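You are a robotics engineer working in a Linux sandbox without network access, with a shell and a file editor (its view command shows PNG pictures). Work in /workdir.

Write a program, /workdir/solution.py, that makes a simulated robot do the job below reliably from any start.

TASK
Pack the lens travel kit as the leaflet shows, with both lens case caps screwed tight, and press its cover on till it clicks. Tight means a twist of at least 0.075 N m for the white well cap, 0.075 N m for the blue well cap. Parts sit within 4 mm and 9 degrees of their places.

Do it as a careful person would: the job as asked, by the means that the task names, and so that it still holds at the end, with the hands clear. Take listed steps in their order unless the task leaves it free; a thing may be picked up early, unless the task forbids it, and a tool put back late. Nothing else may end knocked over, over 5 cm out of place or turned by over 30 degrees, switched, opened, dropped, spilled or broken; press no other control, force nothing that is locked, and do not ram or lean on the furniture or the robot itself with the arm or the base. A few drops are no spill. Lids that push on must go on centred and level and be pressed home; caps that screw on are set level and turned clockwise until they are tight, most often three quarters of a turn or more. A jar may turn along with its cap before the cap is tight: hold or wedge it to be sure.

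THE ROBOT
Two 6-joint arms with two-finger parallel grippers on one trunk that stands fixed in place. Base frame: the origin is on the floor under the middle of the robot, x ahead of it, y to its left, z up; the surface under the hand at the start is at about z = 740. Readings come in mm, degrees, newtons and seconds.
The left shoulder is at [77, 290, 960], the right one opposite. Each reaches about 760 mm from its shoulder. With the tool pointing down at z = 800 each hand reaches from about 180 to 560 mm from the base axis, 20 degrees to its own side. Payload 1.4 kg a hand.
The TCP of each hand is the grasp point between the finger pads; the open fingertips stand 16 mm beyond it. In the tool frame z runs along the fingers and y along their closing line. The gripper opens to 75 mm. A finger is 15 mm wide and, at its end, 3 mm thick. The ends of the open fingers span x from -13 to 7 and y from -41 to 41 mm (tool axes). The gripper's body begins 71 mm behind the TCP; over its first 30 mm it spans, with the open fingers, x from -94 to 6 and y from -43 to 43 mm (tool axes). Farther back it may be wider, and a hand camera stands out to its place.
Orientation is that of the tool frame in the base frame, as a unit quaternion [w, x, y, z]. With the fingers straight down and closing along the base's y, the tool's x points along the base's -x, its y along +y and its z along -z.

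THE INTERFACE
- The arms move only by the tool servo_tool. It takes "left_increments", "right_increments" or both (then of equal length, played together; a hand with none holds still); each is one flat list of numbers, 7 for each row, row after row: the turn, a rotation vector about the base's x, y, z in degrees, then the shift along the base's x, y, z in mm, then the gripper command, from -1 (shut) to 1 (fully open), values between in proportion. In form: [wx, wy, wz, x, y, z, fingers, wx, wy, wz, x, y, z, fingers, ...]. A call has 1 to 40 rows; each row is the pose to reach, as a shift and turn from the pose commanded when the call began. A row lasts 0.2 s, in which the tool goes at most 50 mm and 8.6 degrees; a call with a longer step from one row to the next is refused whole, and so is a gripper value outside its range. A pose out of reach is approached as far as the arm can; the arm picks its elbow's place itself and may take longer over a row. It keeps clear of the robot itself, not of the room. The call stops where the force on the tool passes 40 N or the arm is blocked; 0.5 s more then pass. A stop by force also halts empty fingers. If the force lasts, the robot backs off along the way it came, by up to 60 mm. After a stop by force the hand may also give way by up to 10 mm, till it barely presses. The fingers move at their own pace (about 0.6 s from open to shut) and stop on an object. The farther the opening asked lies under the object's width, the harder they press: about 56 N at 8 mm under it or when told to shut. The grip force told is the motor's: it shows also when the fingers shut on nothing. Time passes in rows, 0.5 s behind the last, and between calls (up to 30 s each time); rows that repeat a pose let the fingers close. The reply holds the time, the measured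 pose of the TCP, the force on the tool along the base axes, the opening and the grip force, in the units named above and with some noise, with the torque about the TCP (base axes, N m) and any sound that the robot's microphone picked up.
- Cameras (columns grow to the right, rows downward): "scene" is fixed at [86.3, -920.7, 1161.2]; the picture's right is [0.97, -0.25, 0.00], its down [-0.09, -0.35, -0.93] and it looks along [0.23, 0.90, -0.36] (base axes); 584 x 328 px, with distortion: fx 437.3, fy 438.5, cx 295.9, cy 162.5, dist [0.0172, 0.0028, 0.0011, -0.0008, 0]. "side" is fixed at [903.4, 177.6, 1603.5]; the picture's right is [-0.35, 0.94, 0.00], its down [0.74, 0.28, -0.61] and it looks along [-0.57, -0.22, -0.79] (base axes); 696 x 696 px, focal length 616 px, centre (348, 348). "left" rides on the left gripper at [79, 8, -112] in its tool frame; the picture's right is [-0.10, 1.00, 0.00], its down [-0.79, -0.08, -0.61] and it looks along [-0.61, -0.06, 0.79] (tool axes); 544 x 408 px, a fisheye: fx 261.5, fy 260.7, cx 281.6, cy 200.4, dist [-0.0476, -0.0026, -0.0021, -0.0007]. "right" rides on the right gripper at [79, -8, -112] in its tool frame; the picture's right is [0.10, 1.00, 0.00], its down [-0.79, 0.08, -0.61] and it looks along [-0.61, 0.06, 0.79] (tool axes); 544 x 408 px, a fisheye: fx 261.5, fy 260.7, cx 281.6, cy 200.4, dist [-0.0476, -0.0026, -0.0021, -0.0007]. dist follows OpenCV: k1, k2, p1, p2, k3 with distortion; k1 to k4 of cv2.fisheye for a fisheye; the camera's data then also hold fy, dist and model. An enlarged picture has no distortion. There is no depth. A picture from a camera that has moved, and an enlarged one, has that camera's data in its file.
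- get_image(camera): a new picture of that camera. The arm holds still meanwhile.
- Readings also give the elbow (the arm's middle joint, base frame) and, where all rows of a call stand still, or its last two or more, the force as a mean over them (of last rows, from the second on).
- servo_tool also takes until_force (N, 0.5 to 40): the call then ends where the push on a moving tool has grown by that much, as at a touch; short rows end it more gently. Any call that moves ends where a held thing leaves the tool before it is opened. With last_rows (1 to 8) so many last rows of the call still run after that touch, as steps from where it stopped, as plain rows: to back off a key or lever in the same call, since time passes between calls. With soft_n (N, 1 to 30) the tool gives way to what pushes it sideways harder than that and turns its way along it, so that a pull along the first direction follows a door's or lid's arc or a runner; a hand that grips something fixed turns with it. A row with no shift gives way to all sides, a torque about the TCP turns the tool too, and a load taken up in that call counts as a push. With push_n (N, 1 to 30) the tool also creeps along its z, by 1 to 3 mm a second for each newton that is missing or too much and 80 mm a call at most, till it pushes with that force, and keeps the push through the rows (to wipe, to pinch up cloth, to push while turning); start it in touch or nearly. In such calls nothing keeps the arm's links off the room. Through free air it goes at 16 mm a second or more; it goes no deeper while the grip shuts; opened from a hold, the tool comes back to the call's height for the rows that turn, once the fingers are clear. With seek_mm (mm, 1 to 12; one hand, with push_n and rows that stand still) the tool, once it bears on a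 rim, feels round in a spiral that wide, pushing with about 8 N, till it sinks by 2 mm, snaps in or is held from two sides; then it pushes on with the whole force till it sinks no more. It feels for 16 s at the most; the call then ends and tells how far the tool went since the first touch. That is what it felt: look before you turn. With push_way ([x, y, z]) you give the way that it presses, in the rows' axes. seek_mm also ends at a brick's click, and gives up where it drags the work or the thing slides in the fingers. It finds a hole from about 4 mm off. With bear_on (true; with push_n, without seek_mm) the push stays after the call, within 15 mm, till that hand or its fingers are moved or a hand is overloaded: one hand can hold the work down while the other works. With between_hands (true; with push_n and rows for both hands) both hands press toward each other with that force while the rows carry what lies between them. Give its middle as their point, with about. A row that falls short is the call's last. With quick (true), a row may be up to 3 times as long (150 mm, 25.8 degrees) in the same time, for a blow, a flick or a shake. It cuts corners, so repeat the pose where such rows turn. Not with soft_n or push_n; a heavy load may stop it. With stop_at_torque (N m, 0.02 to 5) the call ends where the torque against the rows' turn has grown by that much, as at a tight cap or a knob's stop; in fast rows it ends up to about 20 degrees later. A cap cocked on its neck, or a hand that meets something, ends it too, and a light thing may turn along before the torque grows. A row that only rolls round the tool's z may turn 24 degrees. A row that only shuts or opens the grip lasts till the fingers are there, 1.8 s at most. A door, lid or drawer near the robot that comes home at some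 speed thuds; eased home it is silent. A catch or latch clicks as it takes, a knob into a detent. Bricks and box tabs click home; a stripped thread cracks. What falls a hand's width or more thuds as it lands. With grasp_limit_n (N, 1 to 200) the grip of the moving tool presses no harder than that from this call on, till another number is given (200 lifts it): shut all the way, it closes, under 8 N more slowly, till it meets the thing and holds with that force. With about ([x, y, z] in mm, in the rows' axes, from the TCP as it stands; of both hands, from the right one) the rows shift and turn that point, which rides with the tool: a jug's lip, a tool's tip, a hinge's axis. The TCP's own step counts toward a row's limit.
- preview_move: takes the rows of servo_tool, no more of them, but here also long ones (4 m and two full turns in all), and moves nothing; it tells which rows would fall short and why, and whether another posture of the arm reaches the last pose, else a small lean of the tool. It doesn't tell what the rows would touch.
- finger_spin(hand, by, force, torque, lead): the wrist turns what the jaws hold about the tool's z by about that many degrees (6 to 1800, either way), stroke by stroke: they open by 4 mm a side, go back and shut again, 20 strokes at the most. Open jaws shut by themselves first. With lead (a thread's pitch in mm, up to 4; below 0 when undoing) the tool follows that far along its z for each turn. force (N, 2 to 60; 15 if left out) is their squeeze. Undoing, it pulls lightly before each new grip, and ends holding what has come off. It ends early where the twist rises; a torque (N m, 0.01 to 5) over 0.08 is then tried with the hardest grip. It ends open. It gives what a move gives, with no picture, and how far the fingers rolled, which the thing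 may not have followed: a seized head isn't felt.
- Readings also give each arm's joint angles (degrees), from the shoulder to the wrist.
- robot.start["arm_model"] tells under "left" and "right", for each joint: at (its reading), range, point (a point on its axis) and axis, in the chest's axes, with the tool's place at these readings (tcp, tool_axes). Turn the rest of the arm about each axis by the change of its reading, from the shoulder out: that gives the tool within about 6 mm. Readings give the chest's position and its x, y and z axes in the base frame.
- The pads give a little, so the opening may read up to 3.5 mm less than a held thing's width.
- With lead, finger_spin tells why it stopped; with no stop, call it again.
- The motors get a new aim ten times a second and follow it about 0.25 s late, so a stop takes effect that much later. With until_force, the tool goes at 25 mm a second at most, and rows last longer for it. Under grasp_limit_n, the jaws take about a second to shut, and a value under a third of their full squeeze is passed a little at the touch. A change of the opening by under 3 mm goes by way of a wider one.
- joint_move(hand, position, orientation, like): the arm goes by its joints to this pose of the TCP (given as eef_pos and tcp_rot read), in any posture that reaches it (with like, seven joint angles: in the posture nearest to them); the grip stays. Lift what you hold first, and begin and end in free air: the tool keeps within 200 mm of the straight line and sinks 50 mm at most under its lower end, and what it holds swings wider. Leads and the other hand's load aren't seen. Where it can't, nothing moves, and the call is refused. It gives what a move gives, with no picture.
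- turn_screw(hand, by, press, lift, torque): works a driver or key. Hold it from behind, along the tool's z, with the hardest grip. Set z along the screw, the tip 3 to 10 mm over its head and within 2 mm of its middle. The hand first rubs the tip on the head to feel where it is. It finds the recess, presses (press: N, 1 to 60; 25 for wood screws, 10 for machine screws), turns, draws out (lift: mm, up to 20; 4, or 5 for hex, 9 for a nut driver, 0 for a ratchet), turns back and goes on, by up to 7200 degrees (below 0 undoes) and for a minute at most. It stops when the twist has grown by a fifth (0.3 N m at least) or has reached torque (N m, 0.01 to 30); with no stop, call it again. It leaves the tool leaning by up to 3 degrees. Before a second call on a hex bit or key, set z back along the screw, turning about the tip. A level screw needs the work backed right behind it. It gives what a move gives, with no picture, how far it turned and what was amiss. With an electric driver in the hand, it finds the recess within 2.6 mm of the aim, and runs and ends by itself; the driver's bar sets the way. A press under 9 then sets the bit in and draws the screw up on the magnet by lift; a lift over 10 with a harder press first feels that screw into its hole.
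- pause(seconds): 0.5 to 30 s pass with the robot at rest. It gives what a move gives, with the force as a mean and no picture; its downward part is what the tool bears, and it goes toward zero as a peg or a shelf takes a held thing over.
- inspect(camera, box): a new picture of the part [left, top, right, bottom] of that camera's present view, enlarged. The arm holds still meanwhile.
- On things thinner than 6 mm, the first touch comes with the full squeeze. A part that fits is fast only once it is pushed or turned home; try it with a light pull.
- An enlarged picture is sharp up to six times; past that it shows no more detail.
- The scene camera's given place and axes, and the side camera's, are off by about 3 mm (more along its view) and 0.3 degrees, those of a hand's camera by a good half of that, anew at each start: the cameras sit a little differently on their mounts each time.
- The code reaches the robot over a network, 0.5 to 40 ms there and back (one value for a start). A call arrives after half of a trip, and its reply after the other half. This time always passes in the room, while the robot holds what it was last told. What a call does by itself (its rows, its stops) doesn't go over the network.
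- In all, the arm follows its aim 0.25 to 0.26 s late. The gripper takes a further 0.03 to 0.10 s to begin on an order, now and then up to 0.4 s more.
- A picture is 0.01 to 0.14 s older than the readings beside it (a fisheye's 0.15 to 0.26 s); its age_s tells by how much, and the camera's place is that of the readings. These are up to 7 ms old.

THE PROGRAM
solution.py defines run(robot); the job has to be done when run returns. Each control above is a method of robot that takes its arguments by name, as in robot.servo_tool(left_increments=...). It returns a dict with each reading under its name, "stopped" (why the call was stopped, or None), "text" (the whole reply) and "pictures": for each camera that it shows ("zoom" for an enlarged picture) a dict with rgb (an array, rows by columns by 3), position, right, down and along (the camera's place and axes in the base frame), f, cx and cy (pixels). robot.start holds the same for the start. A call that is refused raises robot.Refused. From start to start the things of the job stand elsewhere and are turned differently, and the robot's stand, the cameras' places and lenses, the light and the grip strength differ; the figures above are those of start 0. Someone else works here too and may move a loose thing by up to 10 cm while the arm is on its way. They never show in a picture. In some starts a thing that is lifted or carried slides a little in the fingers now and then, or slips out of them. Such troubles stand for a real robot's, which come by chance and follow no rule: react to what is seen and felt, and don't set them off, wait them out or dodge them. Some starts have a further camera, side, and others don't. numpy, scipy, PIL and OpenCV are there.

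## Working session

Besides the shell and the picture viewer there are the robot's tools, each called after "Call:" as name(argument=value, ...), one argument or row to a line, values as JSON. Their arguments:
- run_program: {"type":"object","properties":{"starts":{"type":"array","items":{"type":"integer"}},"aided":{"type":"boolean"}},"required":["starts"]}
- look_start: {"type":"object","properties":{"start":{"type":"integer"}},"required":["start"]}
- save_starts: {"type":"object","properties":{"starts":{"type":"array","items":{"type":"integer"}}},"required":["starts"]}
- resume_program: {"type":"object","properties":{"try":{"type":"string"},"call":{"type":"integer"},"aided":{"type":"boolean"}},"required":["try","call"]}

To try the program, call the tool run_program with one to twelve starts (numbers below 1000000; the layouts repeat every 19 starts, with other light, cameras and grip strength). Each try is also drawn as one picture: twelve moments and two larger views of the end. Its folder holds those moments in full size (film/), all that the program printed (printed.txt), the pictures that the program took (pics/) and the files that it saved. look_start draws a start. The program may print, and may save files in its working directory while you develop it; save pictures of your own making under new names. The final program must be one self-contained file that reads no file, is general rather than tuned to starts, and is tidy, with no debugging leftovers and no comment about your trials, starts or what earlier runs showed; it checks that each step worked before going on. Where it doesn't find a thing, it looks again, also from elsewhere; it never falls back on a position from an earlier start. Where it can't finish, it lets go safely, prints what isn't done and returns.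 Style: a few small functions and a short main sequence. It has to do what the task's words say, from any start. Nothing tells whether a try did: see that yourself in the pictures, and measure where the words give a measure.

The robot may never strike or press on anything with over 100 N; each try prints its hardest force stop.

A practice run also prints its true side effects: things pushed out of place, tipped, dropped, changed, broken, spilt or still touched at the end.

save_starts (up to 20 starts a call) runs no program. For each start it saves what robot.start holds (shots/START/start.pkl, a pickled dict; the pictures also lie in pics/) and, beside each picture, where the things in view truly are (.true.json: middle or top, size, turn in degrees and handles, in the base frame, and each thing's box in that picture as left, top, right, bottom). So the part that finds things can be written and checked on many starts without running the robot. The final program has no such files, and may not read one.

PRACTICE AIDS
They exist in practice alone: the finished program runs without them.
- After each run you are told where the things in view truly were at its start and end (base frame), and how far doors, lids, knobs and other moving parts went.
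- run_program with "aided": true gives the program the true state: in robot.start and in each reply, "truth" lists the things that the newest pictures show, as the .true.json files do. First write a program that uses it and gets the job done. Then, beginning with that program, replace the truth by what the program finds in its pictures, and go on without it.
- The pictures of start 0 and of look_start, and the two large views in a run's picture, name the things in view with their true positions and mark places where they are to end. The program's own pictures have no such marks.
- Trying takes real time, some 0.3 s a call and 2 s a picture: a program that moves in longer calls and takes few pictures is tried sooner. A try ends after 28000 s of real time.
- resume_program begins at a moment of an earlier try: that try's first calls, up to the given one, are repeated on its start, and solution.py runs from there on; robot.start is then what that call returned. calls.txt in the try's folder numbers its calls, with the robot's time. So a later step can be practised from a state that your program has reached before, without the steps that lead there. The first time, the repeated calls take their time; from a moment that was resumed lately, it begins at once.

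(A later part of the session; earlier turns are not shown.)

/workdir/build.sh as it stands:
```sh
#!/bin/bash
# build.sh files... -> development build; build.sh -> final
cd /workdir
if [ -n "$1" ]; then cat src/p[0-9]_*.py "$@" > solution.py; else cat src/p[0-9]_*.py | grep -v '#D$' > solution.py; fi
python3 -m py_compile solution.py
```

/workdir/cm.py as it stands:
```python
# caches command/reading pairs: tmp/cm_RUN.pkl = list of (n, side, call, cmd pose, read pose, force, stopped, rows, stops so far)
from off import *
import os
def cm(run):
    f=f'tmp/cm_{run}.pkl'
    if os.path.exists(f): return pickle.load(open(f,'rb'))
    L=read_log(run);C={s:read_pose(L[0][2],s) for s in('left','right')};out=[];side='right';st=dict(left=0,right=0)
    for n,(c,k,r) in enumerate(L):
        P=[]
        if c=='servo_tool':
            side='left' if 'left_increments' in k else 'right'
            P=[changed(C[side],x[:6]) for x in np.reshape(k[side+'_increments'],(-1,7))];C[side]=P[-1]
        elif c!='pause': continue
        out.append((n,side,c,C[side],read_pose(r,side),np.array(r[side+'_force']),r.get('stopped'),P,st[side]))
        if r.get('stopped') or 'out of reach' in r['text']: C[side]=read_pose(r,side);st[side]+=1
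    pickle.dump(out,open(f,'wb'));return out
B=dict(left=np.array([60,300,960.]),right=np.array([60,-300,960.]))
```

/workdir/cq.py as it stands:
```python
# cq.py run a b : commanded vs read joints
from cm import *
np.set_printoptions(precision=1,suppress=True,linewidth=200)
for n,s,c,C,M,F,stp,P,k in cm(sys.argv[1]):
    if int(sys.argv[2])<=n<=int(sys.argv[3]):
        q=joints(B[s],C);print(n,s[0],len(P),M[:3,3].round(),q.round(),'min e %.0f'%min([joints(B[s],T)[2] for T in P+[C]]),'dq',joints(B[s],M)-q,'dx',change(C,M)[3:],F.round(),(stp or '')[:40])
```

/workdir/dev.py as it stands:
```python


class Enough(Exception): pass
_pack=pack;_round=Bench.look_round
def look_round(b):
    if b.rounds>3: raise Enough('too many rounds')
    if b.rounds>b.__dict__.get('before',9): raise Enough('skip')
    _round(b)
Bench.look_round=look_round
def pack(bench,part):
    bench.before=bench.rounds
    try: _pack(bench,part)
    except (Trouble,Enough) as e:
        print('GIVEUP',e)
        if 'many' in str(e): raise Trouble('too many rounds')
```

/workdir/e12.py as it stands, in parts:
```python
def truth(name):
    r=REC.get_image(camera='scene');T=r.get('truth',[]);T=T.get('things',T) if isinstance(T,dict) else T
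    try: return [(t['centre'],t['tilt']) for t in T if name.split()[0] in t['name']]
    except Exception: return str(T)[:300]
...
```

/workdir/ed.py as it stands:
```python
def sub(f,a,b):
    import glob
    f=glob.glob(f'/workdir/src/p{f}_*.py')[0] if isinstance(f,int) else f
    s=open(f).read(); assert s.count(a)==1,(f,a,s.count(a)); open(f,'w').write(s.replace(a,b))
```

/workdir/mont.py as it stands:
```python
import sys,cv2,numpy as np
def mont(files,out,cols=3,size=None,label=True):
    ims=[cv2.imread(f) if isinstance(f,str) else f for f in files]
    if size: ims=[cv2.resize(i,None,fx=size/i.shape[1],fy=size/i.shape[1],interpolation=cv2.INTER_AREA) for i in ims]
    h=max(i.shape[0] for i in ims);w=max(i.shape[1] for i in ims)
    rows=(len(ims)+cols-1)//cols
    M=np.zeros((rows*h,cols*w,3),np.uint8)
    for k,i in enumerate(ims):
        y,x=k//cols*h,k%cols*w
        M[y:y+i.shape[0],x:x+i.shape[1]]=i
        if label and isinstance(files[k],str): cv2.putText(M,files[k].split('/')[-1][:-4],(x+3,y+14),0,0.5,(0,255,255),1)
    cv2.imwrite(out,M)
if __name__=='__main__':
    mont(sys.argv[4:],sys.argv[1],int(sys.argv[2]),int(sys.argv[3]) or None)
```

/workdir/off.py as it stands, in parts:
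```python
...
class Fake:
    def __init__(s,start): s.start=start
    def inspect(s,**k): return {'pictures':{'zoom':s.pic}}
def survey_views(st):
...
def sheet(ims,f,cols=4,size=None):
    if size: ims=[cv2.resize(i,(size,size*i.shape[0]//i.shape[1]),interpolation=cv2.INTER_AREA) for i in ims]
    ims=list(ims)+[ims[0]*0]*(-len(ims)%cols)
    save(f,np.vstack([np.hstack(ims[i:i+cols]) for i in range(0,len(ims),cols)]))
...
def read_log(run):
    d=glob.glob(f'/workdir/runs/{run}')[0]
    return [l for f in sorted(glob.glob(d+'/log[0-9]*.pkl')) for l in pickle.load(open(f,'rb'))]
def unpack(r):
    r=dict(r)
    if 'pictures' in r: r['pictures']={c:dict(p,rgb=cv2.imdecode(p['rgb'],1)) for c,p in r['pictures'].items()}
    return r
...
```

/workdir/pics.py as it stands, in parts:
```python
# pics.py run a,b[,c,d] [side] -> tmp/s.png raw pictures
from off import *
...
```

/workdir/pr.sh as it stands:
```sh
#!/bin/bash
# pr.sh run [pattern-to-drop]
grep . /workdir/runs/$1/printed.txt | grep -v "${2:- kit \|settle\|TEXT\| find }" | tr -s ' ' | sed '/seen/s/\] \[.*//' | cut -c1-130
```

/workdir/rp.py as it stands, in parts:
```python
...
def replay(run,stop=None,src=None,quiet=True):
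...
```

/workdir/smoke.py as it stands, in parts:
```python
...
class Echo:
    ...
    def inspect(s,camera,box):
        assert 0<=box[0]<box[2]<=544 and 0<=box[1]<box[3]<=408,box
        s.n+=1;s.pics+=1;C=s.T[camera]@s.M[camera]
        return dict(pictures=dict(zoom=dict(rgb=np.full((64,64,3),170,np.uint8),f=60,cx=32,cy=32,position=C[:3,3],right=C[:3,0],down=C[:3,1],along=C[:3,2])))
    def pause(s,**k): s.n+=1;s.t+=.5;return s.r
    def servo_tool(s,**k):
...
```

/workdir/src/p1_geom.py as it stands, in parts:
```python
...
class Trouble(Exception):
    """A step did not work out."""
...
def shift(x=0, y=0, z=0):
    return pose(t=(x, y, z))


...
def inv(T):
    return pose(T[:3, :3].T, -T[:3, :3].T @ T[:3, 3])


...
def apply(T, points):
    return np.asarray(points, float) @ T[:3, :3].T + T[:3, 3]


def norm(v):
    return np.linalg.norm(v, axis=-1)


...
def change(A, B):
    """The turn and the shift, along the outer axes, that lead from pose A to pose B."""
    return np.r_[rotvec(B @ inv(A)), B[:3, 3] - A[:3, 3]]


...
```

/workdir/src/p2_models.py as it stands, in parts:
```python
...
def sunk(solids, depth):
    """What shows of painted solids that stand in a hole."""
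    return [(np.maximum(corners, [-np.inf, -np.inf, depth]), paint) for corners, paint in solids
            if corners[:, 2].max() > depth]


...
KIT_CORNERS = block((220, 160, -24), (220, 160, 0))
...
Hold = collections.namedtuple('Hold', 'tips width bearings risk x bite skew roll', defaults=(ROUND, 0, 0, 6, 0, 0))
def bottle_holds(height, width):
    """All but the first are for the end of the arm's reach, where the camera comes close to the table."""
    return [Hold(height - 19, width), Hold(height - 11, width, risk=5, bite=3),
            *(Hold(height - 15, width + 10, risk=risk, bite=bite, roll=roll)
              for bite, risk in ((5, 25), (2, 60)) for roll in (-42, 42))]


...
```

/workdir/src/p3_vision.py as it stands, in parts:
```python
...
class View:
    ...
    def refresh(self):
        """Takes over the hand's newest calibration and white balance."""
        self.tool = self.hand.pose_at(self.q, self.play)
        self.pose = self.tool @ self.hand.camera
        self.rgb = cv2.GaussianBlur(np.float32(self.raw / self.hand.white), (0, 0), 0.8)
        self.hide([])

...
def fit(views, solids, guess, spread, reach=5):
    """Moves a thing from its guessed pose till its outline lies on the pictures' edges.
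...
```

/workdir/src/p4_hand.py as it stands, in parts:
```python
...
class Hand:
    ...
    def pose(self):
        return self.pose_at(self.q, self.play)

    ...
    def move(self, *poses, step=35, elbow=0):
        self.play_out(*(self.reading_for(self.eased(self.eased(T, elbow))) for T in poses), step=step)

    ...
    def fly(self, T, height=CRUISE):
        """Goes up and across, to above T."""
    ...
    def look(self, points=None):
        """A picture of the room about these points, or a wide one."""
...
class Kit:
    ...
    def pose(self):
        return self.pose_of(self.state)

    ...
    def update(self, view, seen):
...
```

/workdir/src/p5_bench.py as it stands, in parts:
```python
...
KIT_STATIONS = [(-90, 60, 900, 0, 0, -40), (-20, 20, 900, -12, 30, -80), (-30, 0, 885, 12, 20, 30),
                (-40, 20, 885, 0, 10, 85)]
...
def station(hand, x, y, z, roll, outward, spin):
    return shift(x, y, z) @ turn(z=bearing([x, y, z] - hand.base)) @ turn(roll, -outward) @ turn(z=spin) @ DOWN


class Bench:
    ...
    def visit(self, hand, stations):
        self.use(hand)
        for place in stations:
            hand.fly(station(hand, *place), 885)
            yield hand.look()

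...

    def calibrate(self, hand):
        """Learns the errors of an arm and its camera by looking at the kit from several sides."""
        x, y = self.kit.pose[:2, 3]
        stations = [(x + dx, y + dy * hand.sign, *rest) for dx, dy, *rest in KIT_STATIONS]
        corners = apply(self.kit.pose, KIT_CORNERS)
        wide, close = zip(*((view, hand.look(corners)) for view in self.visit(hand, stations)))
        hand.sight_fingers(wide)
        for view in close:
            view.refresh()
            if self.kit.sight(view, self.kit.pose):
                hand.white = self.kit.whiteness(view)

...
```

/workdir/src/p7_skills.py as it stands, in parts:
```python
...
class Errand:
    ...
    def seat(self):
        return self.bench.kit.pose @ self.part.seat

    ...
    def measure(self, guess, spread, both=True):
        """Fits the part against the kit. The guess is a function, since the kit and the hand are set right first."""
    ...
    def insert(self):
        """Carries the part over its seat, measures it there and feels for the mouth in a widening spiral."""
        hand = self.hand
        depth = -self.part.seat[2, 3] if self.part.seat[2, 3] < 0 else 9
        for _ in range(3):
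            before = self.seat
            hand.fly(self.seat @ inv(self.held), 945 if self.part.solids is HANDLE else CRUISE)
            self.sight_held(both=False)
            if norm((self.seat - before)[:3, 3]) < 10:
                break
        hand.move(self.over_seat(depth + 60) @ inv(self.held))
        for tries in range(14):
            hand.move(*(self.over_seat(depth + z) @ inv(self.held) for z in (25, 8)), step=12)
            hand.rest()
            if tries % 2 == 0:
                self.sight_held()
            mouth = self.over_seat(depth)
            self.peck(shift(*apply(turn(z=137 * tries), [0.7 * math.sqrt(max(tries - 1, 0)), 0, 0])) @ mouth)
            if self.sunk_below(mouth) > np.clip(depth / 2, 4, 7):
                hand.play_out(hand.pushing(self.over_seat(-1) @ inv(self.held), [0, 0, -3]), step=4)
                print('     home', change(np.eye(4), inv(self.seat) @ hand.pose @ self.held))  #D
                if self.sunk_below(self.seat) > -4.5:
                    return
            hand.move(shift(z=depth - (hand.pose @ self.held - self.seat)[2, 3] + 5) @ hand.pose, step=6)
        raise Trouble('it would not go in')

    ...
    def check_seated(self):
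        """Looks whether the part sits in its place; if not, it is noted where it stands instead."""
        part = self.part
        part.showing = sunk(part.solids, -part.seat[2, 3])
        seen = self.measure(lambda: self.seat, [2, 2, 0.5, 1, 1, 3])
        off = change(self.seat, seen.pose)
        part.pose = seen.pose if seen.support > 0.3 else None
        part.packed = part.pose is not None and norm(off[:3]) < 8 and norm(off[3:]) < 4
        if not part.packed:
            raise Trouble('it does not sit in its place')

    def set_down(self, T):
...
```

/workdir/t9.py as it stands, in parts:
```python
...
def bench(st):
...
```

Call:
run_program(
  starts=[10,29,17],
  aided=true,
)

```text
start 10: the program ran to its end; ended at 387 s after 202 calls; force stops 0; side effects: none; picture: runs/029_start10/film.png
truly, at the start (base frame, mm): travel kit base middle [540.0, 28.0, 752.0], turned -97.0 degrees; blue lens blister middle [459.0, 388.0, 769.0], turned -91.0 degrees; purple lens blister middle [458.0, 344.0, 769.0], turned -91.0 degrees; purple lens blister middle [458.0, 300.0, 769.0], turned -91.0 degrees; blue lens blister middle [457.0, 212.0, 769.0], turned -91.0 degrees; purple lens blister middle [407.0, 389.0, 769.0], turned -91.0 degrees; blue lens blister middle [406.0, 345.0, 769.0], turned -91.0 degrees; blue lens blister middle [405.0, 257.0, 769.0], turned -91.0 degrees; purple lens blister middle [405.0, 213.0, 769.0], turned -91.0 degrees; sealed solution bottle middle [388.0, -327.0, 779.0], turned -70.0 degrees; sealed saline bottle middle [400.0, -461.0, 775.0], turned 124.0 degrees; sealed cleaner bottle middle [810.0, -287.0, 775.0], turned 73.0 degrees; sealed drops bottle middle [470.0, -353.0, 774.0], turned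 83.0 degrees; tweezers tube middle [565.0, -283.0, 779.0], turned -90.0 degrees; lens wand middle [565.0, -348.0, 774.0], turned -90.0 degrees; pocket mirror middle [565.0, -203.0, 778.0], turned -90.0 degrees
truly, at the end (base frame, mm): travel kit base middle [540.0, 28.0, 752.0], turned -97.0 degrees; blue lens blister middle [459.0, 388.0, 769.0], turned -91.0 degrees; purple lens blister middle [458.0, 344.0, 769.0], turned -91.0 degrees; purple lens blister middle [458.0, 300.0, 769.0], turned -91.0 degrees; blue lens blister middle [457.0, 212.0, 769.0], turned -91.0 degrees; purple lens blister middle [407.0, 389.0, 769.0], turned -91.0 degrees; blue lens blister middle [406.0, 345.0, 769.0], turned -91.0 degrees; blue lens blister middle [405.0, 257.0, 769.0], turned -91.0 degrees; purple lens blister middle [405.0, 213.0, 769.0], turned -91.0 degrees; sealed solution bottle middle [388.0, -327.0, 779.0], turned -70.0 degrees; sealed saline bottle middle [400.0, -461.0, 775.0], turned 124.0 degrees; sealed cleaner bottle middle [821.0, -291.0, 775.0], turned 151.0 degrees; sealed drops bottle middle [470.0, -353.0, 774.0], turned 83.0 degrees; tweezers tube middle [565.0, -283.0, 779.0], turned -90.0 degrees; lens wand middle [565.0, -348.0, 774.0], turned -90.0 degrees; pocket mirror middle [565.0, -203.0, 778.0], turned -90.0 degrees

































































































































































































































































































































































































































































































































































































































































































































































































































































































































































































































































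






































































































































































































































































































































































































































































































































































































































































































































































































































































































































































































































































































































































































































































































































































































































































































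calls 202 real 514 cpu 159

start 29: the program ran to its end; ended at 330 s after 166 calls; force stops 0; side effects: none; picture: runs/029_start29/film.png
truly, at the start (base frame, mm): travel kit base middle [540.0, 28.0, 752.0], turned -97.0 degrees; blue lens blister middle [459.0, 388.0, 769.0], turned -91.0 degrees; purple lens blister middle [458.0, 344.0, 769.0], turned -91.0 degrees; purple lens blister middle [458.0, 300.0, 769.0], turned -91.0 degrees; blue lens blister middle [457.0, 212.0, 769.0], turned -91.0 degrees; purple lens blister middle [407.0, 389.0, 769.0], turned -91.0 degrees; blue lens blister middle [406.0, 345.0, 769.0], turned -91.0 degrees; blue lens blister middle [405.0, 257.0, 769.0], turned -91.0 degrees; purple lens blister middle [405.0, 213.0, 769.0], turned -91.0 degrees; sealed solution bottle middle [388.0, -327.0, 779.0], turned -70.0 degrees; sealed saline bottle middle [400.0, -460.0, 775.0], turned 124.0 degrees; sealed cleaner bottle middle [810.0, -287.0, 775.0], turned 73.0 degrees; sealed drops bottle middle [470.0, -353.0, 774.0], turned 83.0 degrees; tweezers tube middle [565.0, -283.0, 779.0], turned -90.0 degrees; lens wand middle [565.0, -348.0, 774.0], turned -90.0 degrees; pocket mirror middle [565.0, -203.0, 778.0], turned -90.0 degrees
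truly, at the end (base frame, mm): travel kit base middle [540.0, 28.0, 752.0], turned -97.0 degrees; blue lens blister middle [459.0, 388.0, 769.0], turned -91.0 degrees; purple lens blister middle [458.0, 344.0, 769.0], turned -91.0 degrees; purple lens blister middle [458.0, 300.0, 769.0], turned -91.0 degrees; blue lens blister middle [457.0, 212.0, 769.0], turned -91.0 degrees; purple lens blister middle [407.0, 389.0, 769.0], turned -91.0 degrees; blue lens blister middle [406.0, 345.0, 769.0], turned -91.0 degrees; blue lens blister middle [405.0, 257.0, 769.0], turned -91.0 degrees; purple lens blister middle [405.0, 213.0, 769.0], turned -91.0 degrees; sealed solution bottle middle [388.0, -327.0, 779.0], turned -70.0 degrees; sealed saline bottle middle [400.0, -460.0, 775.0], turned 124.0 degrees; sealed cleaner bottle middle [815.0, -277.0, 775.0], turned 69.0 degrees; sealed drops bottle middle [470.0, -353.0, 774.0], turned 83.0 degrees; tweezers tube middle [565.0, -283.0, 779.0], turned -90.0 degrees; lens wand middle [565.0, -348.0, 774.0], turned -90.0 degrees; pocket mirror middle [565.0, -203.0, 778.0], turned -90.0 degrees





















































































































































































































































































































































































































































































































































































































































































































































































































































































































































































































































































































































































































































































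


















































































































































































































































































































































































































































































































































































































































































































































































































































































































































































































































































































































































































































































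calls 166 real 453 cpu 145

start 17: the program ran to its end; ended at 202 s after 120 calls; force stops 0; side effects: none; picture: runs/029_start17/film.png
truly, at the start (base frame, mm): travel kit base middle [550.0, 24.0, 752.0], turned -99.0 degrees; blue lens blister middle [444.0, 369.0, 769.0], turned -88.0 degrees; purple lens blister middle [445.0, 325.0, 769.0], turned -88.0 degrees; purple lens blister middle [447.0, 281.0, 769.0], turned -88.0 degrees; blue lens blister middle [449.0, 194.0, 769.0], turned -88.0 degrees; purple lens blister middle [392.0, 368.0, 769.0], turned -88.0 degrees; blue lens blister middle [393.0, 324.0, 769.0], turned -88.0 degrees; blue lens blister middle [396.0, 236.0, 769.0], turned -88.0 degrees; purple lens blister middle [397.0, 192.0, 769.0], turned -88.0 degrees; sealed solution bottle middle [417.0, -353.0, 779.0], turned 167.0 degrees; sealed saline bottle middle [821.0, -241.0, 775.0], turned 106.0 degrees; sealed cleaner bottle middle [509.0, -242.0, 779.0], turned 118.0 degrees; sealed drops bottle middle [425.0, -227.0, 774.0], turned -21.0 degrees; tweezers tube middle [562.0, -269.0, 779.0], turned -90.0 degrees; lens wand middle [562.0, -334.0, 774.0], turned -90.0 degrees; pocket mirror middle [561.0, -189.0, 778.0], turned -90.0 degrees
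truly, at the end (base frame, mm): travel kit base middle [550.0, 24.0, 752.0], turned -99.0 degrees; blue lens blister middle [444.0, 369.0, 769.0], turned -88.0 degrees; purple lens blister middle [445.0, 325.0, 769.0], turned -88.0 degrees; purple lens blister middle [447.0, 281.0, 769.0], turned -88.0 degrees; blue lens blister middle [449.0, 194.0, 769.0], turned -88.0 degrees; purple lens blister middle [392.0, 368.0, 769.0], turned -88.0 degrees; blue lens blister middle [393.0, 324.0, 769.0], turned -88.0 degrees; blue lens blister middle [396.0, 236.0, 769.0], turned -88.0 degrees; purple lens blister middle [397.0, 192.0, 769.0], turned -88.0 degrees; sealed solution bottle middle [417.0, -353.0, 779.0], turned 167.0 degrees; sealed saline bottle middle [645.0, -324.0, 779.0], turned 154.0 degrees; sealed cleaner bottle middle [509.0, -242.0, 779.0], turned 118.0 degrees; sealed drops bottle middle [425.0, -227.0, 774.0], turned -21.0 degrees; tweezers tube middle [562.0, -269.0, 779.0], turned -90.0 degrees; lens wand middle [562.0, -334.0, 774.0], turned -90.0 degrees; pocket mirror middle [561.0, -189.0, 778.0], turned -90.0 degrees



















































































































































































































































































































































































































































































































































































































































































































































































































































































































































































































































































































































































































































































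





















































































































































































































































































































































































































































































































































































































































































































































































































































































































































































































































































































































































































































































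calls 120 real 289 cpu 79
```

```bash
cd /workdir; for s in 10 29 17; do echo S$s; ./pr.sh 029_start$s ' kit\|rest\| find \|^ *[-0-9]\| pre ' | head -30; done; cat > q.py <<'E'
from off import *
I=[]
for run in sys.argv[1:]:
    L=read_log(run)
    for n,l in enumerate(L):
        if l[0]=='get_image':
            im=unpack(L[n-1][2])['pictures']['zoom']['rgb'];im=cv2.resize(im,(544,544));cv2.putText(im,'%s %d'%(run[9:],n),(4,530),0,1.1,(255,255,0),2);I.append(im)
sheet(I,'tmp/s.png',6,260)
E
cp q.py gi.py; python3 gi.py 029_start10 029_start29 029_start17
```

```text
S10
== cleaner bottle 118 right cost 121.4 width 29 tilt 76 z 65 [ 818.73 -281.22 739.48] HOP
== cleaner bottle 126 right cost 127.1 width 29 tilt 76 z 65 [ 819.77 -285.6 740.86] HOP
 settle [-2.12 -0.56 -8.94] e 22
 settle [ 1.21 -0.54 4.78] e 21
 settle [ 0.56 -0.21 2.53] e 23
 settle [-0.3 -0.36 1.32] e 20
NOTE before [([810.0, -287.0, 775.0], 0)] tip [ 823.72 -284.71 794.81] e 24.553893054007336 tilt 76.75636592497784
 gap 0.0 39.7
NOTE after [([821.0, -291.0, 775.0], 0)]
The cleaner bottle: the fingers missed it.
TROUBLE 145
== cleaner bottle 188 right cost 369.0 width 29 tilt 78 z 64 [ 823.49 -285.46 742.6 ] HOP
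== cleaner bottle 198 right cost inf width 19 tilt 30 z 68 [ 829.25 -289.08 741.72] 
The cleaner bottle: no hand gets at it.
TROUBLE 198
GIVEUP skip
calls 202 real 514 cpu 159 
S29
== cleaner bottle 77 right cost 150.5 width 29 tilt 76 z 65 [ 819.14 -282.67 738.63] HOP
== cleaner bottle 83 right cost 126.3 width 29 tilt 76 z 65 [ 818.09 -286.48 739.12] HOP
 settle [0.53 2. 4.44] e 20
 settle [1.39 0.06 5.37] e 22
 settle [ -2.07 -0.26 -10.31] e 24
 settle [ 1.49 -0.22 5.47] e 22
 settle [ -3.54 -0.57 -16.12] e 19
The cleaner bottle: something is in the way of the right hand.
TROUBLE 96
== cleaner bottle 136 right cost 133.9 width 29 tilt 76 z 65 [ 818.43 -281.84 738.24] HOP
== cleaner bottle 145 right cost 142.7 width 29 tilt 76 z 65 [ 819.11 -286.91 739.35] HOP
 settle [-0.29 -0.82 0.21] e 18
NOTE before [([810.0, -287.0, 775.0], 0)] tip [ 822.56 -284.98 796.05] e 20.056669625660398 tilt 75.51688684398266
 gap 0.0 37.2
NOTE after [([815.0, -277.0, 775.0], 0)]
The cleaner bottle: the fingers missed it.
TROUBLE 162
GIVEUP skip
calls 166 real 453 cpu 145 
S17
== saline bottle 80 right cost 78.1 width 29 tilt 72 z 66 [ 822.59 -244.95 742.7 ] HOP
== saline bottle 86 right cost 83.5 width 29 tilt 70 z 66 [ 823.97 -245.04 739.29] HOP
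 settle [-0.33 1.22 -1.95] e 26
 settle [0.93 1.01 0.82] e 27
NOTE before [([821.0, -241.0, 775.0], 0)] tip [ 828.73 -246.15 799.16] e 27.001586774348592 tilt 69.85567937874188
 gap 17.6 52.0
NOTE after [([827.0, -225.0, 776.0], 34)]
NOTE lifted [([823.0, -225.0, 785.0], 33)] 17.6
NOTE flown [([638.0, -319.0, 862.0], 6)] 17.6
NOTE down [([645.0, -324.0, 779.0], 0)]
GIVEUP done
calls 120 real 289 cpu 79 Traceback (most recent call last):
  File "/workdir/gi.py", line 7, in <module>
    im=unpack(L[n-1][2])['pictures']['zoom']['rgb'];im=cv2.resize(im,(544,544));cv2.putText(im,'%s %d'%(run[9:],n),(4,530),0,1.1,(255,255,0),2);I.append(im)
       ~~~~~~~~~~~~~~~~~~~~~~~~~~~~~^^^^^^^^
KeyError: 'zoom'
```

View /workdir/tmp/s.png

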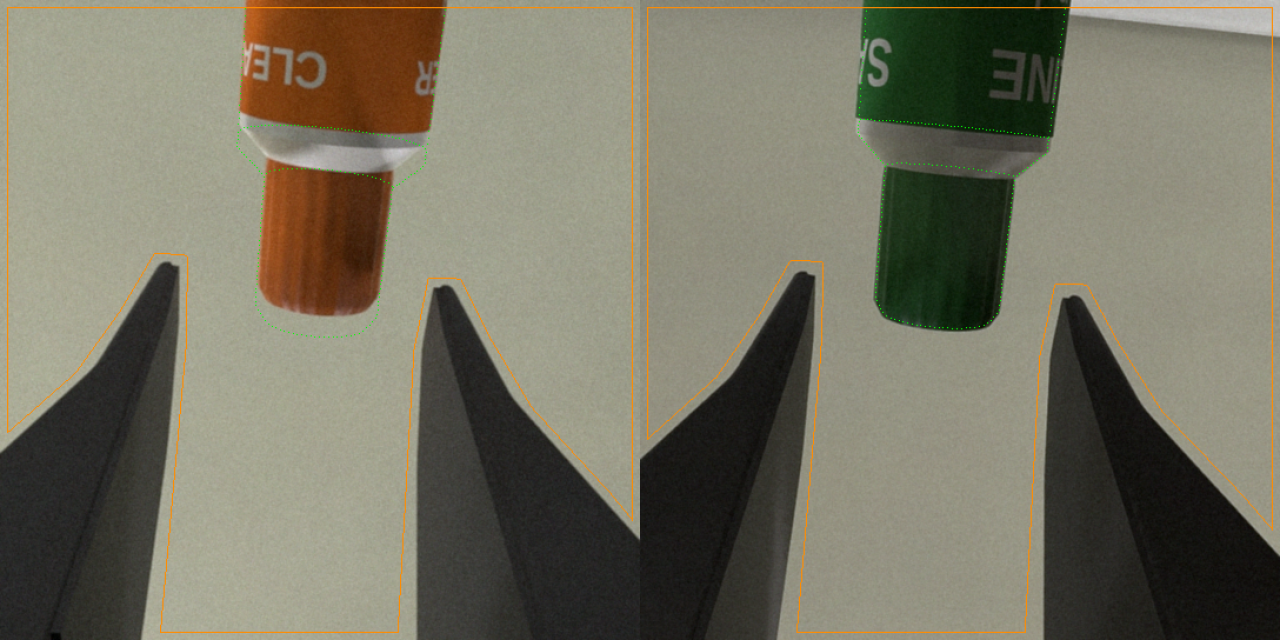

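```bash
cd /workdir && sed -i "s/if l\[0\]=='get_image':/if l[0]=='get_image' and L[n-1][0]=='inspect':/" gi.py; python3 gi.py 029_start10 029_start29 029_start17; sed -i 's/,6,260)/,4,340)/' gi.py;  python3 gi.py 029_start10 029_start29 029_start17; python3 cq.py 029_start10 130 143; python3 cq.py 029_start29 88 97;  python3 cq.py 029_start29 152 160
```

```text
130 r 6 [ 814. -293.  842.] [ -0.  84.  32.  -8. -16. -48.] min e 32 dq [-0.1 -0.  -0.6  0.3 -0.4 -0.1] dx [ 1.  -0.1  4. ] [-8.  1.  2.] 
131 r 0 [ 815. -293.  843.] [ -0.  84.  32.  -8. -16. -48.] min e 32 dq [-0.  -0.  -0.7  0.4 -0.3 -0.2] dx [1.2 0.2 4.6] [2. 1. 0.] 
133 r 11 [ 818. -293.  803.] [ -1.  95.  21.  -9. -16. -48.] min e 21 dq [ 0.1 -1.4  1.2 -1.  -0.1 -0.2] dx [ 2.7  1.  12.3] [ 2. -0.  2.] 
134 r 11 [ 814. -294.  790.] [ -1.  95.  21.  -8. -16. -48.] min e 21 dq [-0.  -0.5  0.8 -0.8 -0.1 -0.2] dx [1.  0.1 3.7] [ 5.  0. -1.] 
135 r 10 [ 815. -295.  792.] [ -1.  94.  23. -10. -16. -48.] min e 23 dq [ 0.1 -0.2  0.4 -0.5 -0.  -0.3] dx [0.6 0.6 2.1] [ 4.  0. -0.] 
136 r 9 [ 816. -295.  793.] [ -1.  94.  22. -10. -16. -48.] min e 22 dq [ 0.   1.1 -2.2  0.9 -0.1 -0.3] dx [1.1 0.7 1.3] [ 6. -0. -2.] 
137 r 0 [ 813. -295.  787.] [ -1.  94.  22. -10. -16. -48.] min e 22 dq [ 0.  -0.7  2.1 -1.1 -0.3 -0.2] dx [-1.8  0.8 -4.2] [-8. -0.  2.] 
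138 r 0 [ 813. -295.  788.] [ -1.  94.  22. -10. -16. -48.] min e 22 dq [ 0.  -0.8  2.3 -1.3 -0.1 -0.2] dx [-1.7  0.8 -3.8] [-8.  0.  1.] 
141 r 2 [ 815. -295.  792.] [ -1.  94.  22. -10. -16. -48.] min e 22 dq [ 0.1  0.3 -0.5  0.3 -0.  -0.4] dx [ 0.1  0.8 -0.1] [1. 0. 1.] 
142 r 2 [ 816. -295.  793.] [ -1.  94.  22. -10. -16. -48.] min e 22 dq [ 0.1  1.  -2.3  1.3 -0.1 -0.3] dx [1.  1.2 1.7] [ 3. -0. -1.] 
143 r 0 [ 816. -295.  793.] [ -1.  94.  22. -10. -16. -48.] min e 22 dq [ 0.1  1.  -2.4  1.3 -0.1 -0.3] dx [1.  1.2 1.6] [ 3. -0. -0.] 
88 r 6 [ 814. -293.  841.] [ -1.  84.  31.  -8. -15. -49.] min e 31 dq [ 0.1 -0.9  1.2 -0.6  0.1 -0.1] dx [-0.1  1.2  3.9] [-16.  -0.   4.] 
89 r 0 [ 814. -294.  842.] [ -1.  84.  31.  -8. -15. -49.] min e 31 dq [ 0.  -0.9  1.  -0.5  0.1 -0. ] dx [0.1 0.3 4.8] [-1. -0.  1.] 
90 r 0 [ 814. -294.  842.] [ -1.  84.  31.  -8. -15. -49.] min e 31 dq [ 0.  -0.9  1.  -0.5  0.1 -0. ] dx [0.1 0.3 4.8] [0. 1. 1.] 
92 r 11 [ 815. -292.  790.] [ -0.  96.  17.  -8. -16. -49.] min e 17 dq [ 0.1 -1.4  2.9 -1.3  0.2 -0. ] dx [-0.8  0.4 -0.5] [-7.  1.  5.] 
93 r 9 [ 814. -290.  789.] [ -0.  96.  18.  -8. -15. -48.] min e 18 dq [-0.  -1.6  4.  -1.9  0.1 -0.1] dx [-2.2 -0.7 -5. ] [ 8.  0. -5.] 
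94 r 9 [ 818. -290.  805.] [ -0.  95.  20. -10. -15. -48.] min e 19 dq [-0.  -2.3  3.8 -2.2  0.1 -0. ] dx [ 0.3 -0.7  6.4] [ 6. -1. -3.] 
95 r 9 [ 814. -290.  789.] [ -0.  95.  20.  -9. -15. -48.] min e 20 dq [-0.  -0.4  1.1 -0.1  0.1 -0. ] dx [-1.7 -0.6 -4.4] [ 6. -0. -2.] 
96 r 9 [ 820. -290.  811.] [ -0.  96.  16.  -7. -15. -48.] min e 16 dq [ 0.  -2.1  2.4 -1.4  0.1  0. ] dx [ 2.5  0.  12.8] [-1.  0.  2.] 
97 r 2 [ 818. -290.  803.] [ -0.  96.  16.  -7. -15. -48.] min e 16 dq [ 0.  -1.4  2.1 -0.9  0.1  0. ] dx [0.7 0.1 5. ] [-5.  0.  2.] 
152 r 11 [ 816. -294.  795.] [ -1.  96.  17.  -6. -16. -48.] min e 17 dq [ 0.1 -0.6  0.7  0.   0.1 -0. ] dx [-0.1  1.   1.4] [ 4.  1. -1.] 
153 r 0 [ 814. -294.  791.] [ -1.  96.  17.  -6. -16. -48.] min e 17 dq [ 0.1 -0.7  1.4 -0.1 -0.   0. ] dx [-1.2  1.3 -2.3] [ 4.  0. -1.] 
154 r 0 [ 814. -294.  791.] [ -1.  96.  17.  -6. -16. -48.] min e 17 dq [ 0.1 -0.6  1.3 -0.1 -0.   0. ] dx [-1.2  1.3 -2.4] [ 4.  0. -1.] 
157 r 2 [ 815. -294.  794.] [ -1.  96.  17.  -6. -16. -48.] min e 17 dq [ 0.1 -1.   1.6 -0.2 -0.  -0. ] dx [-0.7  1.   0.1] [-2. -0.  1.] 
158 r 2 [ 815. -294.  793.] [ -1.  96.  17.  -6. -16. -48.] min e 17 dq [ 0.1 -1.8  3.7 -1.9  0.   0. ] dx [-0.8  1.4 -0.3] [ 7. -0. -6.] 
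159 r 0 [ 814. -294.  791.] [ -1.  96.  17.  -6. -16. -48.] min e 17 dq [ 0.1 -1.7  3.8 -1.9 -0.   0. ] dx [-1.3  0.9 -2.1] [-0.  0.  1.] 
160 r 0 [ 814. -294.  792.] [ -1.  96.  17.  -6. -16. -48.] min e 17 dq [ 0.1 -1.8  3.9 -1.9 -0.   0. ] dx [-1.3  0.9 -2. ] [-0. -0.  0.] 
```

View /workdir/tmp/s.png

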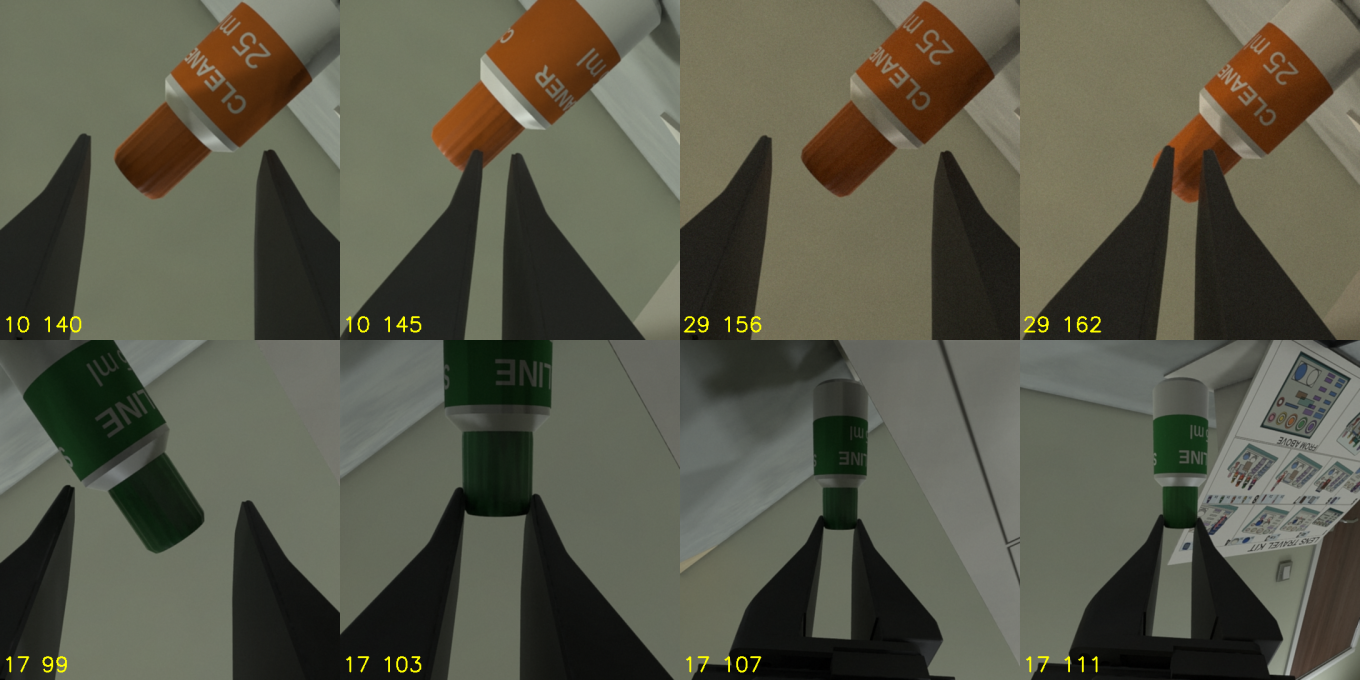

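```bash
cd /workdir && cat > st.py <<'E'
# state(run,N) -> locals of the run's own solution at call N
from rp import *
import off
def state(run,N):
    LOC={}
    class Stop(Done):
        def __init__(s):
            f=sys._getframe();fr=[]
            while f: fr.append(f);f=f.f_back
            for f in fr[::-1]:
                if f.f_code.co_filename=='sol': LOC.update(f.f_locals)
    off.Done=Stop
    G,F=replay(run,N);return G,F,LOC
E
cat > q.py <<'E'
from st import *
np.set_printoptions(precision=1,suppress=True,linewidth=200)
for run,N,more in (('029_start10',139,[]),('029_start29',155,[]),('029_start17',98,[102,106])):
    G,F,LOC=state(run,N);b=LOC['bench'];h=b.hands[0];part=LOC['part'];T=LOC['T'];L=read_log(run)
    print(run,'mount err',change(np.eye(4),h.mount_error),'est cap in tool',apply(inv(h.pose)@T,[0,0,60]))
    for f in F[-3:][:1]:
        for v in f[1]:
            s=fit([v],part.solids,T,[.3,.3,.01,8,8,8],6);print('  hover',s.support,change(T,s.pose))
    for n in [N]+more:
        v=G['View'](h,unpack(L[n][2])['pictures']['zoom']);g=T if n==N else h.pose@inv(LOC['grip'].tool)
        if n!=N: v.gap=17;v.refresh()
        s=max((fit([v],part.solids,shift(x,0,z)@g,[.3,.3,.01,8,8,8] if n==N else [5,5,.01,8,8,8],r) for z in (-6,-3,0,3) for x in(0,5) for r in (2,8)),key=lambda s:s.count)
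        print(n,'sup %.2f'%s.support,'shift',change(g,s.pose),'cap in tool',apply(inv(h.pose)@s.pose,[0,0,60]),'top',apply(inv(h.pose)@s.pose,[0,0,68]),'sd',np.sqrt(np.diag(s.covariance))[3:])
E
python3 q.py
```

```text
end: Stop()
029_start10 mount err [ 0.   0.  -0.   1.7 -1.2 -1.7] est cap in tool [-3.3 -3.8 12.3]
  hover 0.9783393501805054 [ 0.  -0.1 -0.  -2.4 -0.1  1.2]
  hover 0.9527777777777777 [ 0.  -0.1  0.   0.2 -0.  -0. ]
139 sup 0.75 shift [-0.1 -0.1 -0.   9.5  1.4 -2.1] cap in tool [-2.8 -4.7 22. ] top [-8.6 -9.9 20.1] sd [0.7 0.6 0.1]
end: Stop()
029_start29 mount err [-0.  -0.   0.   0.3  2.1 -0. ] est cap in tool [-0.9 -2.4 11.5]
  hover 0.986159169550173 [-0.  -0.1  0.  -1.1  0.1  0.4]
  hover 0.9806629834254144 [ 0.  -0.1  0.   1.7  1.1 -0.5]
155 sup 0.86 shift [-0.  -0.3  0.   5.5 -1.1 -1.6] cap in tool [ 1.  -3.9 16.4] top [-4.8 -9.1 14.4] sd [0.5 0.4 0.1]
end: Stop()
029_start17 mount err [ 0.  -0.  -0.  -2.5 -0.9 -0.3] est cap in tool [ 1.6  0.  12.7]
  hover 0.9387755102040817 [-0.  -0.   0.  -1.7  0.2  1.5]
  hover 0.888235294117647 [-0.  -0.   0.  -0.3  0.2  0.1]
98 sup 0.84 shift [-0.1  0.  -0.   0.6  0.7 -0.3] cap in tool [ 2.2  0.5 13.4] top [-3.4  5.6 10.6] sd [0.7 0.3 0.1]
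102 sup 0.75 shift [ -4.5   3.4   2.3   1.6  -0.  -10.2] cap in tool [ 8.1 -0.5 20. ] top [ 0.5  0.2 17.6] sd [0.3 0.1 0.1]
106 sup 0.89 shift [ -5.7  -2.1  -2.3   6.6  -1.2 -10.3] cap in tool [ 8.7 -0.7 17.6] top [ 1.5 -0.  14.3] sd [0.6 0.2 0.1]
```

```bash
cd /workdir; cat > solution.py <<'E'
import numpy as np
def run(robot):
    def tell(tag,r):
        r=robot.pause(seconds=.5)
        robot.inspect(camera='right',box=[190,170,370,190])
        T=robot.get_image(camera='scene')['truth']
        print(tag,r['right_eef_pos'],r['right_finger_gap'],r['right_grasp_force'],r['right_joint angles'][3],r['stopped'],[(t['centre'],t['tilt']) for t in T if 'cleaner' in t['name']])
    tell('shut',robot.servo_tool(right_increments=[0,0,0,0,0,0,-1]*14,grasp_limit_n=4))
    tell('lift',robot.servo_tool(right_increments=np.ravel([[0,0,0,-.3*k,0,5*k,-1] for k in range(1,15)]).tolist()))
    tell('back',robot.servo_tool(right_increments=np.ravel([[0,0,0,-k*k,0,3*k,-1] for k in range(1,11)]).tolist()))
    tell('wait',robot.pause(seconds=8))
    print('.'*10)
E
```

```text
(no output)
```

Call:
resume_program(
  try="029_start10",
  call=140,
  aided=true,
)

```text
start 10: the program ran to its end; ended at 290 s after 16 calls; force stops 0; side effects: none; picture: runs/030_start10/film.png
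truly, at the start (base frame, mm): travel kit base middle [540.0, 28.0, 752.0], turned -97.0 degrees; blue lens blister middle [459.0, 388.0, 769.0], turned -91.0 degrees; purple lens blister middle [458.0, 344.0, 769.0], turned -91.0 degrees; purple lens blister middle [458.0, 300.0, 769.0], turned -91.0 degrees; blue lens blister middle [457.0, 212.0, 769.0], turned -91.0 degrees; purple lens blister middle [407.0, 389.0, 769.0], turned -91.0 degrees; blue lens blister middle [406.0, 345.0, 769.0], turned -91.0 degrees; blue lens blister middle [405.0, 257.0, 769.0], turned -91.0 degrees; purple lens blister middle [405.0, 213.0, 769.0], turned -91.0 degrees; sealed solution bottle middle [388.0, -327.0, 779.0], turned -70.0 degrees; sealed saline bottle middle [400.0, -461.0, 775.0], turned 124.0 degrees; sealed cleaner bottle middle [810.0, -287.0, 775.0], turned 73.0 degrees; sealed drops bottle middle [470.0, -353.0, 774.0], turned 83.0 degrees; tweezers tube middle [565.0, -283.0, 779.0], turned -90.0 degrees; lens wand middle [565.0, -348.0, 774.0], turned -90.0 degrees; pocket mirror middle [565.0, -203.0, 778.0], turned -90.0 degrees
truly, at the end (base frame, mm): travel kit base middle [540.0, 28.0, 752.0], turned -97.0 degrees; blue lens blister middle [459.0, 388.0, 769.0], turned -91.0 degrees; purple lens blister middle [458.0, 344.0, 769.0], turned -91.0 degrees; purple lens blister middle [458.0, 300.0, 769.0], turned -91.0 degrees; blue lens blister middle [457.0, 212.0, 769.0], turned -91.0 degrees; purple lens blister middle [407.0, 389.0, 769.0], turned -91.0 degrees; blue lens blister middle [406.0, 345.0, 769.0], turned -91.0 degrees; blue lens blister middle [405.0, 257.0, 769.0], turned -91.0 degrees; purple lens blister middle [405.0, 213.0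, 769.0], turned -91.0 degrees; sealed solution bottle middle [388.0, -327.0, 779.0], turned -70.0 degrees; sealed saline bottle middle [400.0, -461.0, 775.0], turned 124.0 degrees; sealed cleaner bottle middle [815.0, -287.0, 775.0], turned 71.0 degrees; sealed drops bottle middle [470.0, -353.0, 774.0], turned 83.0 degrees; tweezers tube middle [565.0, -283.0, 779.0], turned -90.0 degrees; lens wand middle [565.0, -348.0, 774.0], turned -90.0 degrees; pocket mirror middle [565.0, -203.0, 778.0], turned -90.0 degrees
shut [816.0, -295.9, 794.7] 0.0 27.5 22.2 None [([816.0, -286.0, 775.0], 1)]
lift [810.6, -295.7, 857.1] 0.0 27.0 37.3 None [([815.0, -287.0, 775.0], 0)]
back [710.5, -295.5, 886.6] 0.0 27.2 89.9 None [([815.0, -287.0, 775.0], 0)]
wait [710.3, -295.7, 886.6] 0.0 27.3 89.9 None [([815.0, -287.0, 775.0], 0)]
..........
```

```bash
cd /workdir && ls runs/030_start10/pics | grep png | head -4; python3 mont.py tmp/s.png 2 600 $(ls runs/030_start10/pics/*.png | head -4)
```

```text
165_scene.png
168_zoom.png
169_scene.png
172_zoom.png
```

View /workdir/tmp/s.png

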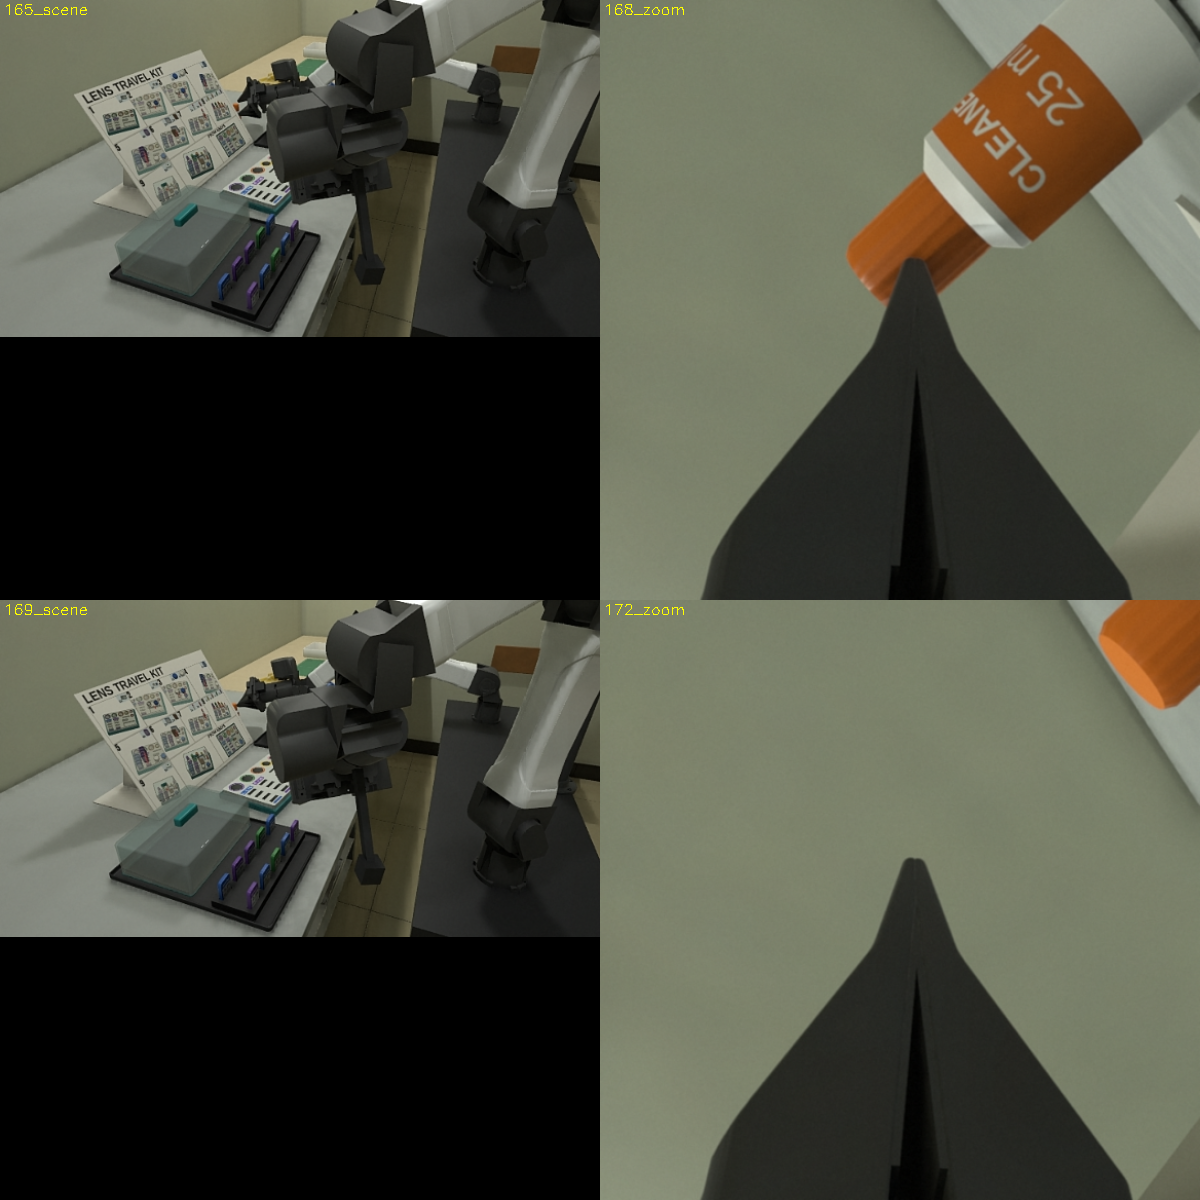

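```bash
cd /workdir
python3 - <<'E'
from ed import sub
sub(2,"""    return [Hold(height - 19, width), Hold(height - 11, width, risk=5, bite=3),
            *(Hold(height - 15, width + 10, risk=risk, bite=bite, roll=roll)
              for bite, risk in ((5, 25), (2, 60)) for roll in (-42, 42))]""","""    return [Hold(height - 19, width), Hold(height - 12, width, risk=5),
            *(Hold(height - 17, width + 10, risk=risk, bite=bite, roll=roll)
              for bite, risk in ((10, 20), (6, 50)) for roll in (-48, 48))]""")
sub(5,'''    def calibrate(self, hand):
        """Learns the errors of an arm and its camera by looking at the kit from several sides."""
        x, y = self.kit.pose[:2, 3]
        stations = [(x + dx, y + dy * hand.sign, *rest) for dx, dy, *rest in KIT_STATIONS]
        corners = apply(self.kit.pose, KIT_CORNERS)
        wide, close = zip(*((view, hand.look(corners)) for view in self.visit(hand, stations)))
''','''    def kit_stations(self, hand):
        x, y = self.kit.pose[:2, 3]
        return [(x + dx, y + dy * hand.sign, *rest) for dx, dy, *rest in KIT_STATIONS]

    def calibrate(self, hand):
        """Learns the errors of an arm and its camera by looking at the kit from several sides."""
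        corners = apply(self.kit.pose, KIT_CORNERS)
        wide, close = zip(*((view, hand.look(corners)) for view in self.visit(hand, self.kit_stations(hand))))
''')
sub(7,'''        """Looks whether the part sits in its place; if not, it is noted where it stands instead."""
        part = self.part
        part.showing = sunk(part.solids, -part.seat[2, 3])
        seen = self.measure(lambda: self.seat, [2, 2, 0.5, 1, 1, 3])
        off = change(self.seat, seen.pose)
        part.pose = seen.pose if seen.support > 0.3 else None
        part.packed = part.pose is not None and norm(off[:3]) < 8 and norm(off[3:]) < 4
        if not part.packed:
            raise Trouble('it does not sit in its place')
''','''        """Looks, if need be from several sides, whether the part sits in its place, and notes where it stands."""
        part, hand = self.part, self.hand
        part.showing = sunk(part.solids, -part.seat[2, 3])
        for place in self.bench.kit_stations(hand):
            seen = self.measure(lambda: self.seat, [2, 2, 0.5, 1, 1, 3])
            off = change(self.seat, seen.pose)
            if seen.support > 0.3:
                part.pose, part.packed = seen.pose, norm(off[:3]) < 8 and norm(off[3:]) < 4
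            if part.packed:
                return
            hand.fly(station(hand, *place))
        raise Trouble('it does not sit in its place')
''')
sub(7,"""            hand.move(shift(z=depth - (hand.pose @ self.held - self.seat)[2, 3] + 5) @ hand.pose, step=6)
""","""            hand.move(shift(z=5 + (mouth - hand.pose @ self.held)[2, 3]) @ hand.pose, step=6)
""")
E
./build.sh dev.py rec.py; (OMP_NUM_THREADS=1 python3 smoke.py 17 2>&1 | cut -c1-400 > tmp/a.txt &) ; OMP_NUM_THREADS=1 timeout 400 python3 smoke.py 13 | cut -c1-500; cat tmp/a.txt
```

```text
13 | calls 787 pics 287 t 859 cpu 71 | twist left tilt 23 turn 140 False 31.5 [-23.2   -8.84 - | twist left tilt 23 turn 140 True 31.5 [-23.2   -8.84 -4 | twist left tilt 22 turn -0 True 31.5 [-25.84 -16.54 -42 | twist left tilt 8 turn 197 False 31.5 [ -5.67  20.27 -3 | twist left tilt 3 turn 80 True 31.5 [  1.65  15.41 -35. | twist left tilt 9 turn -0 True 31.5 [  0.    24.01 -35. | The kit is packed and its cover has clicked on.
```

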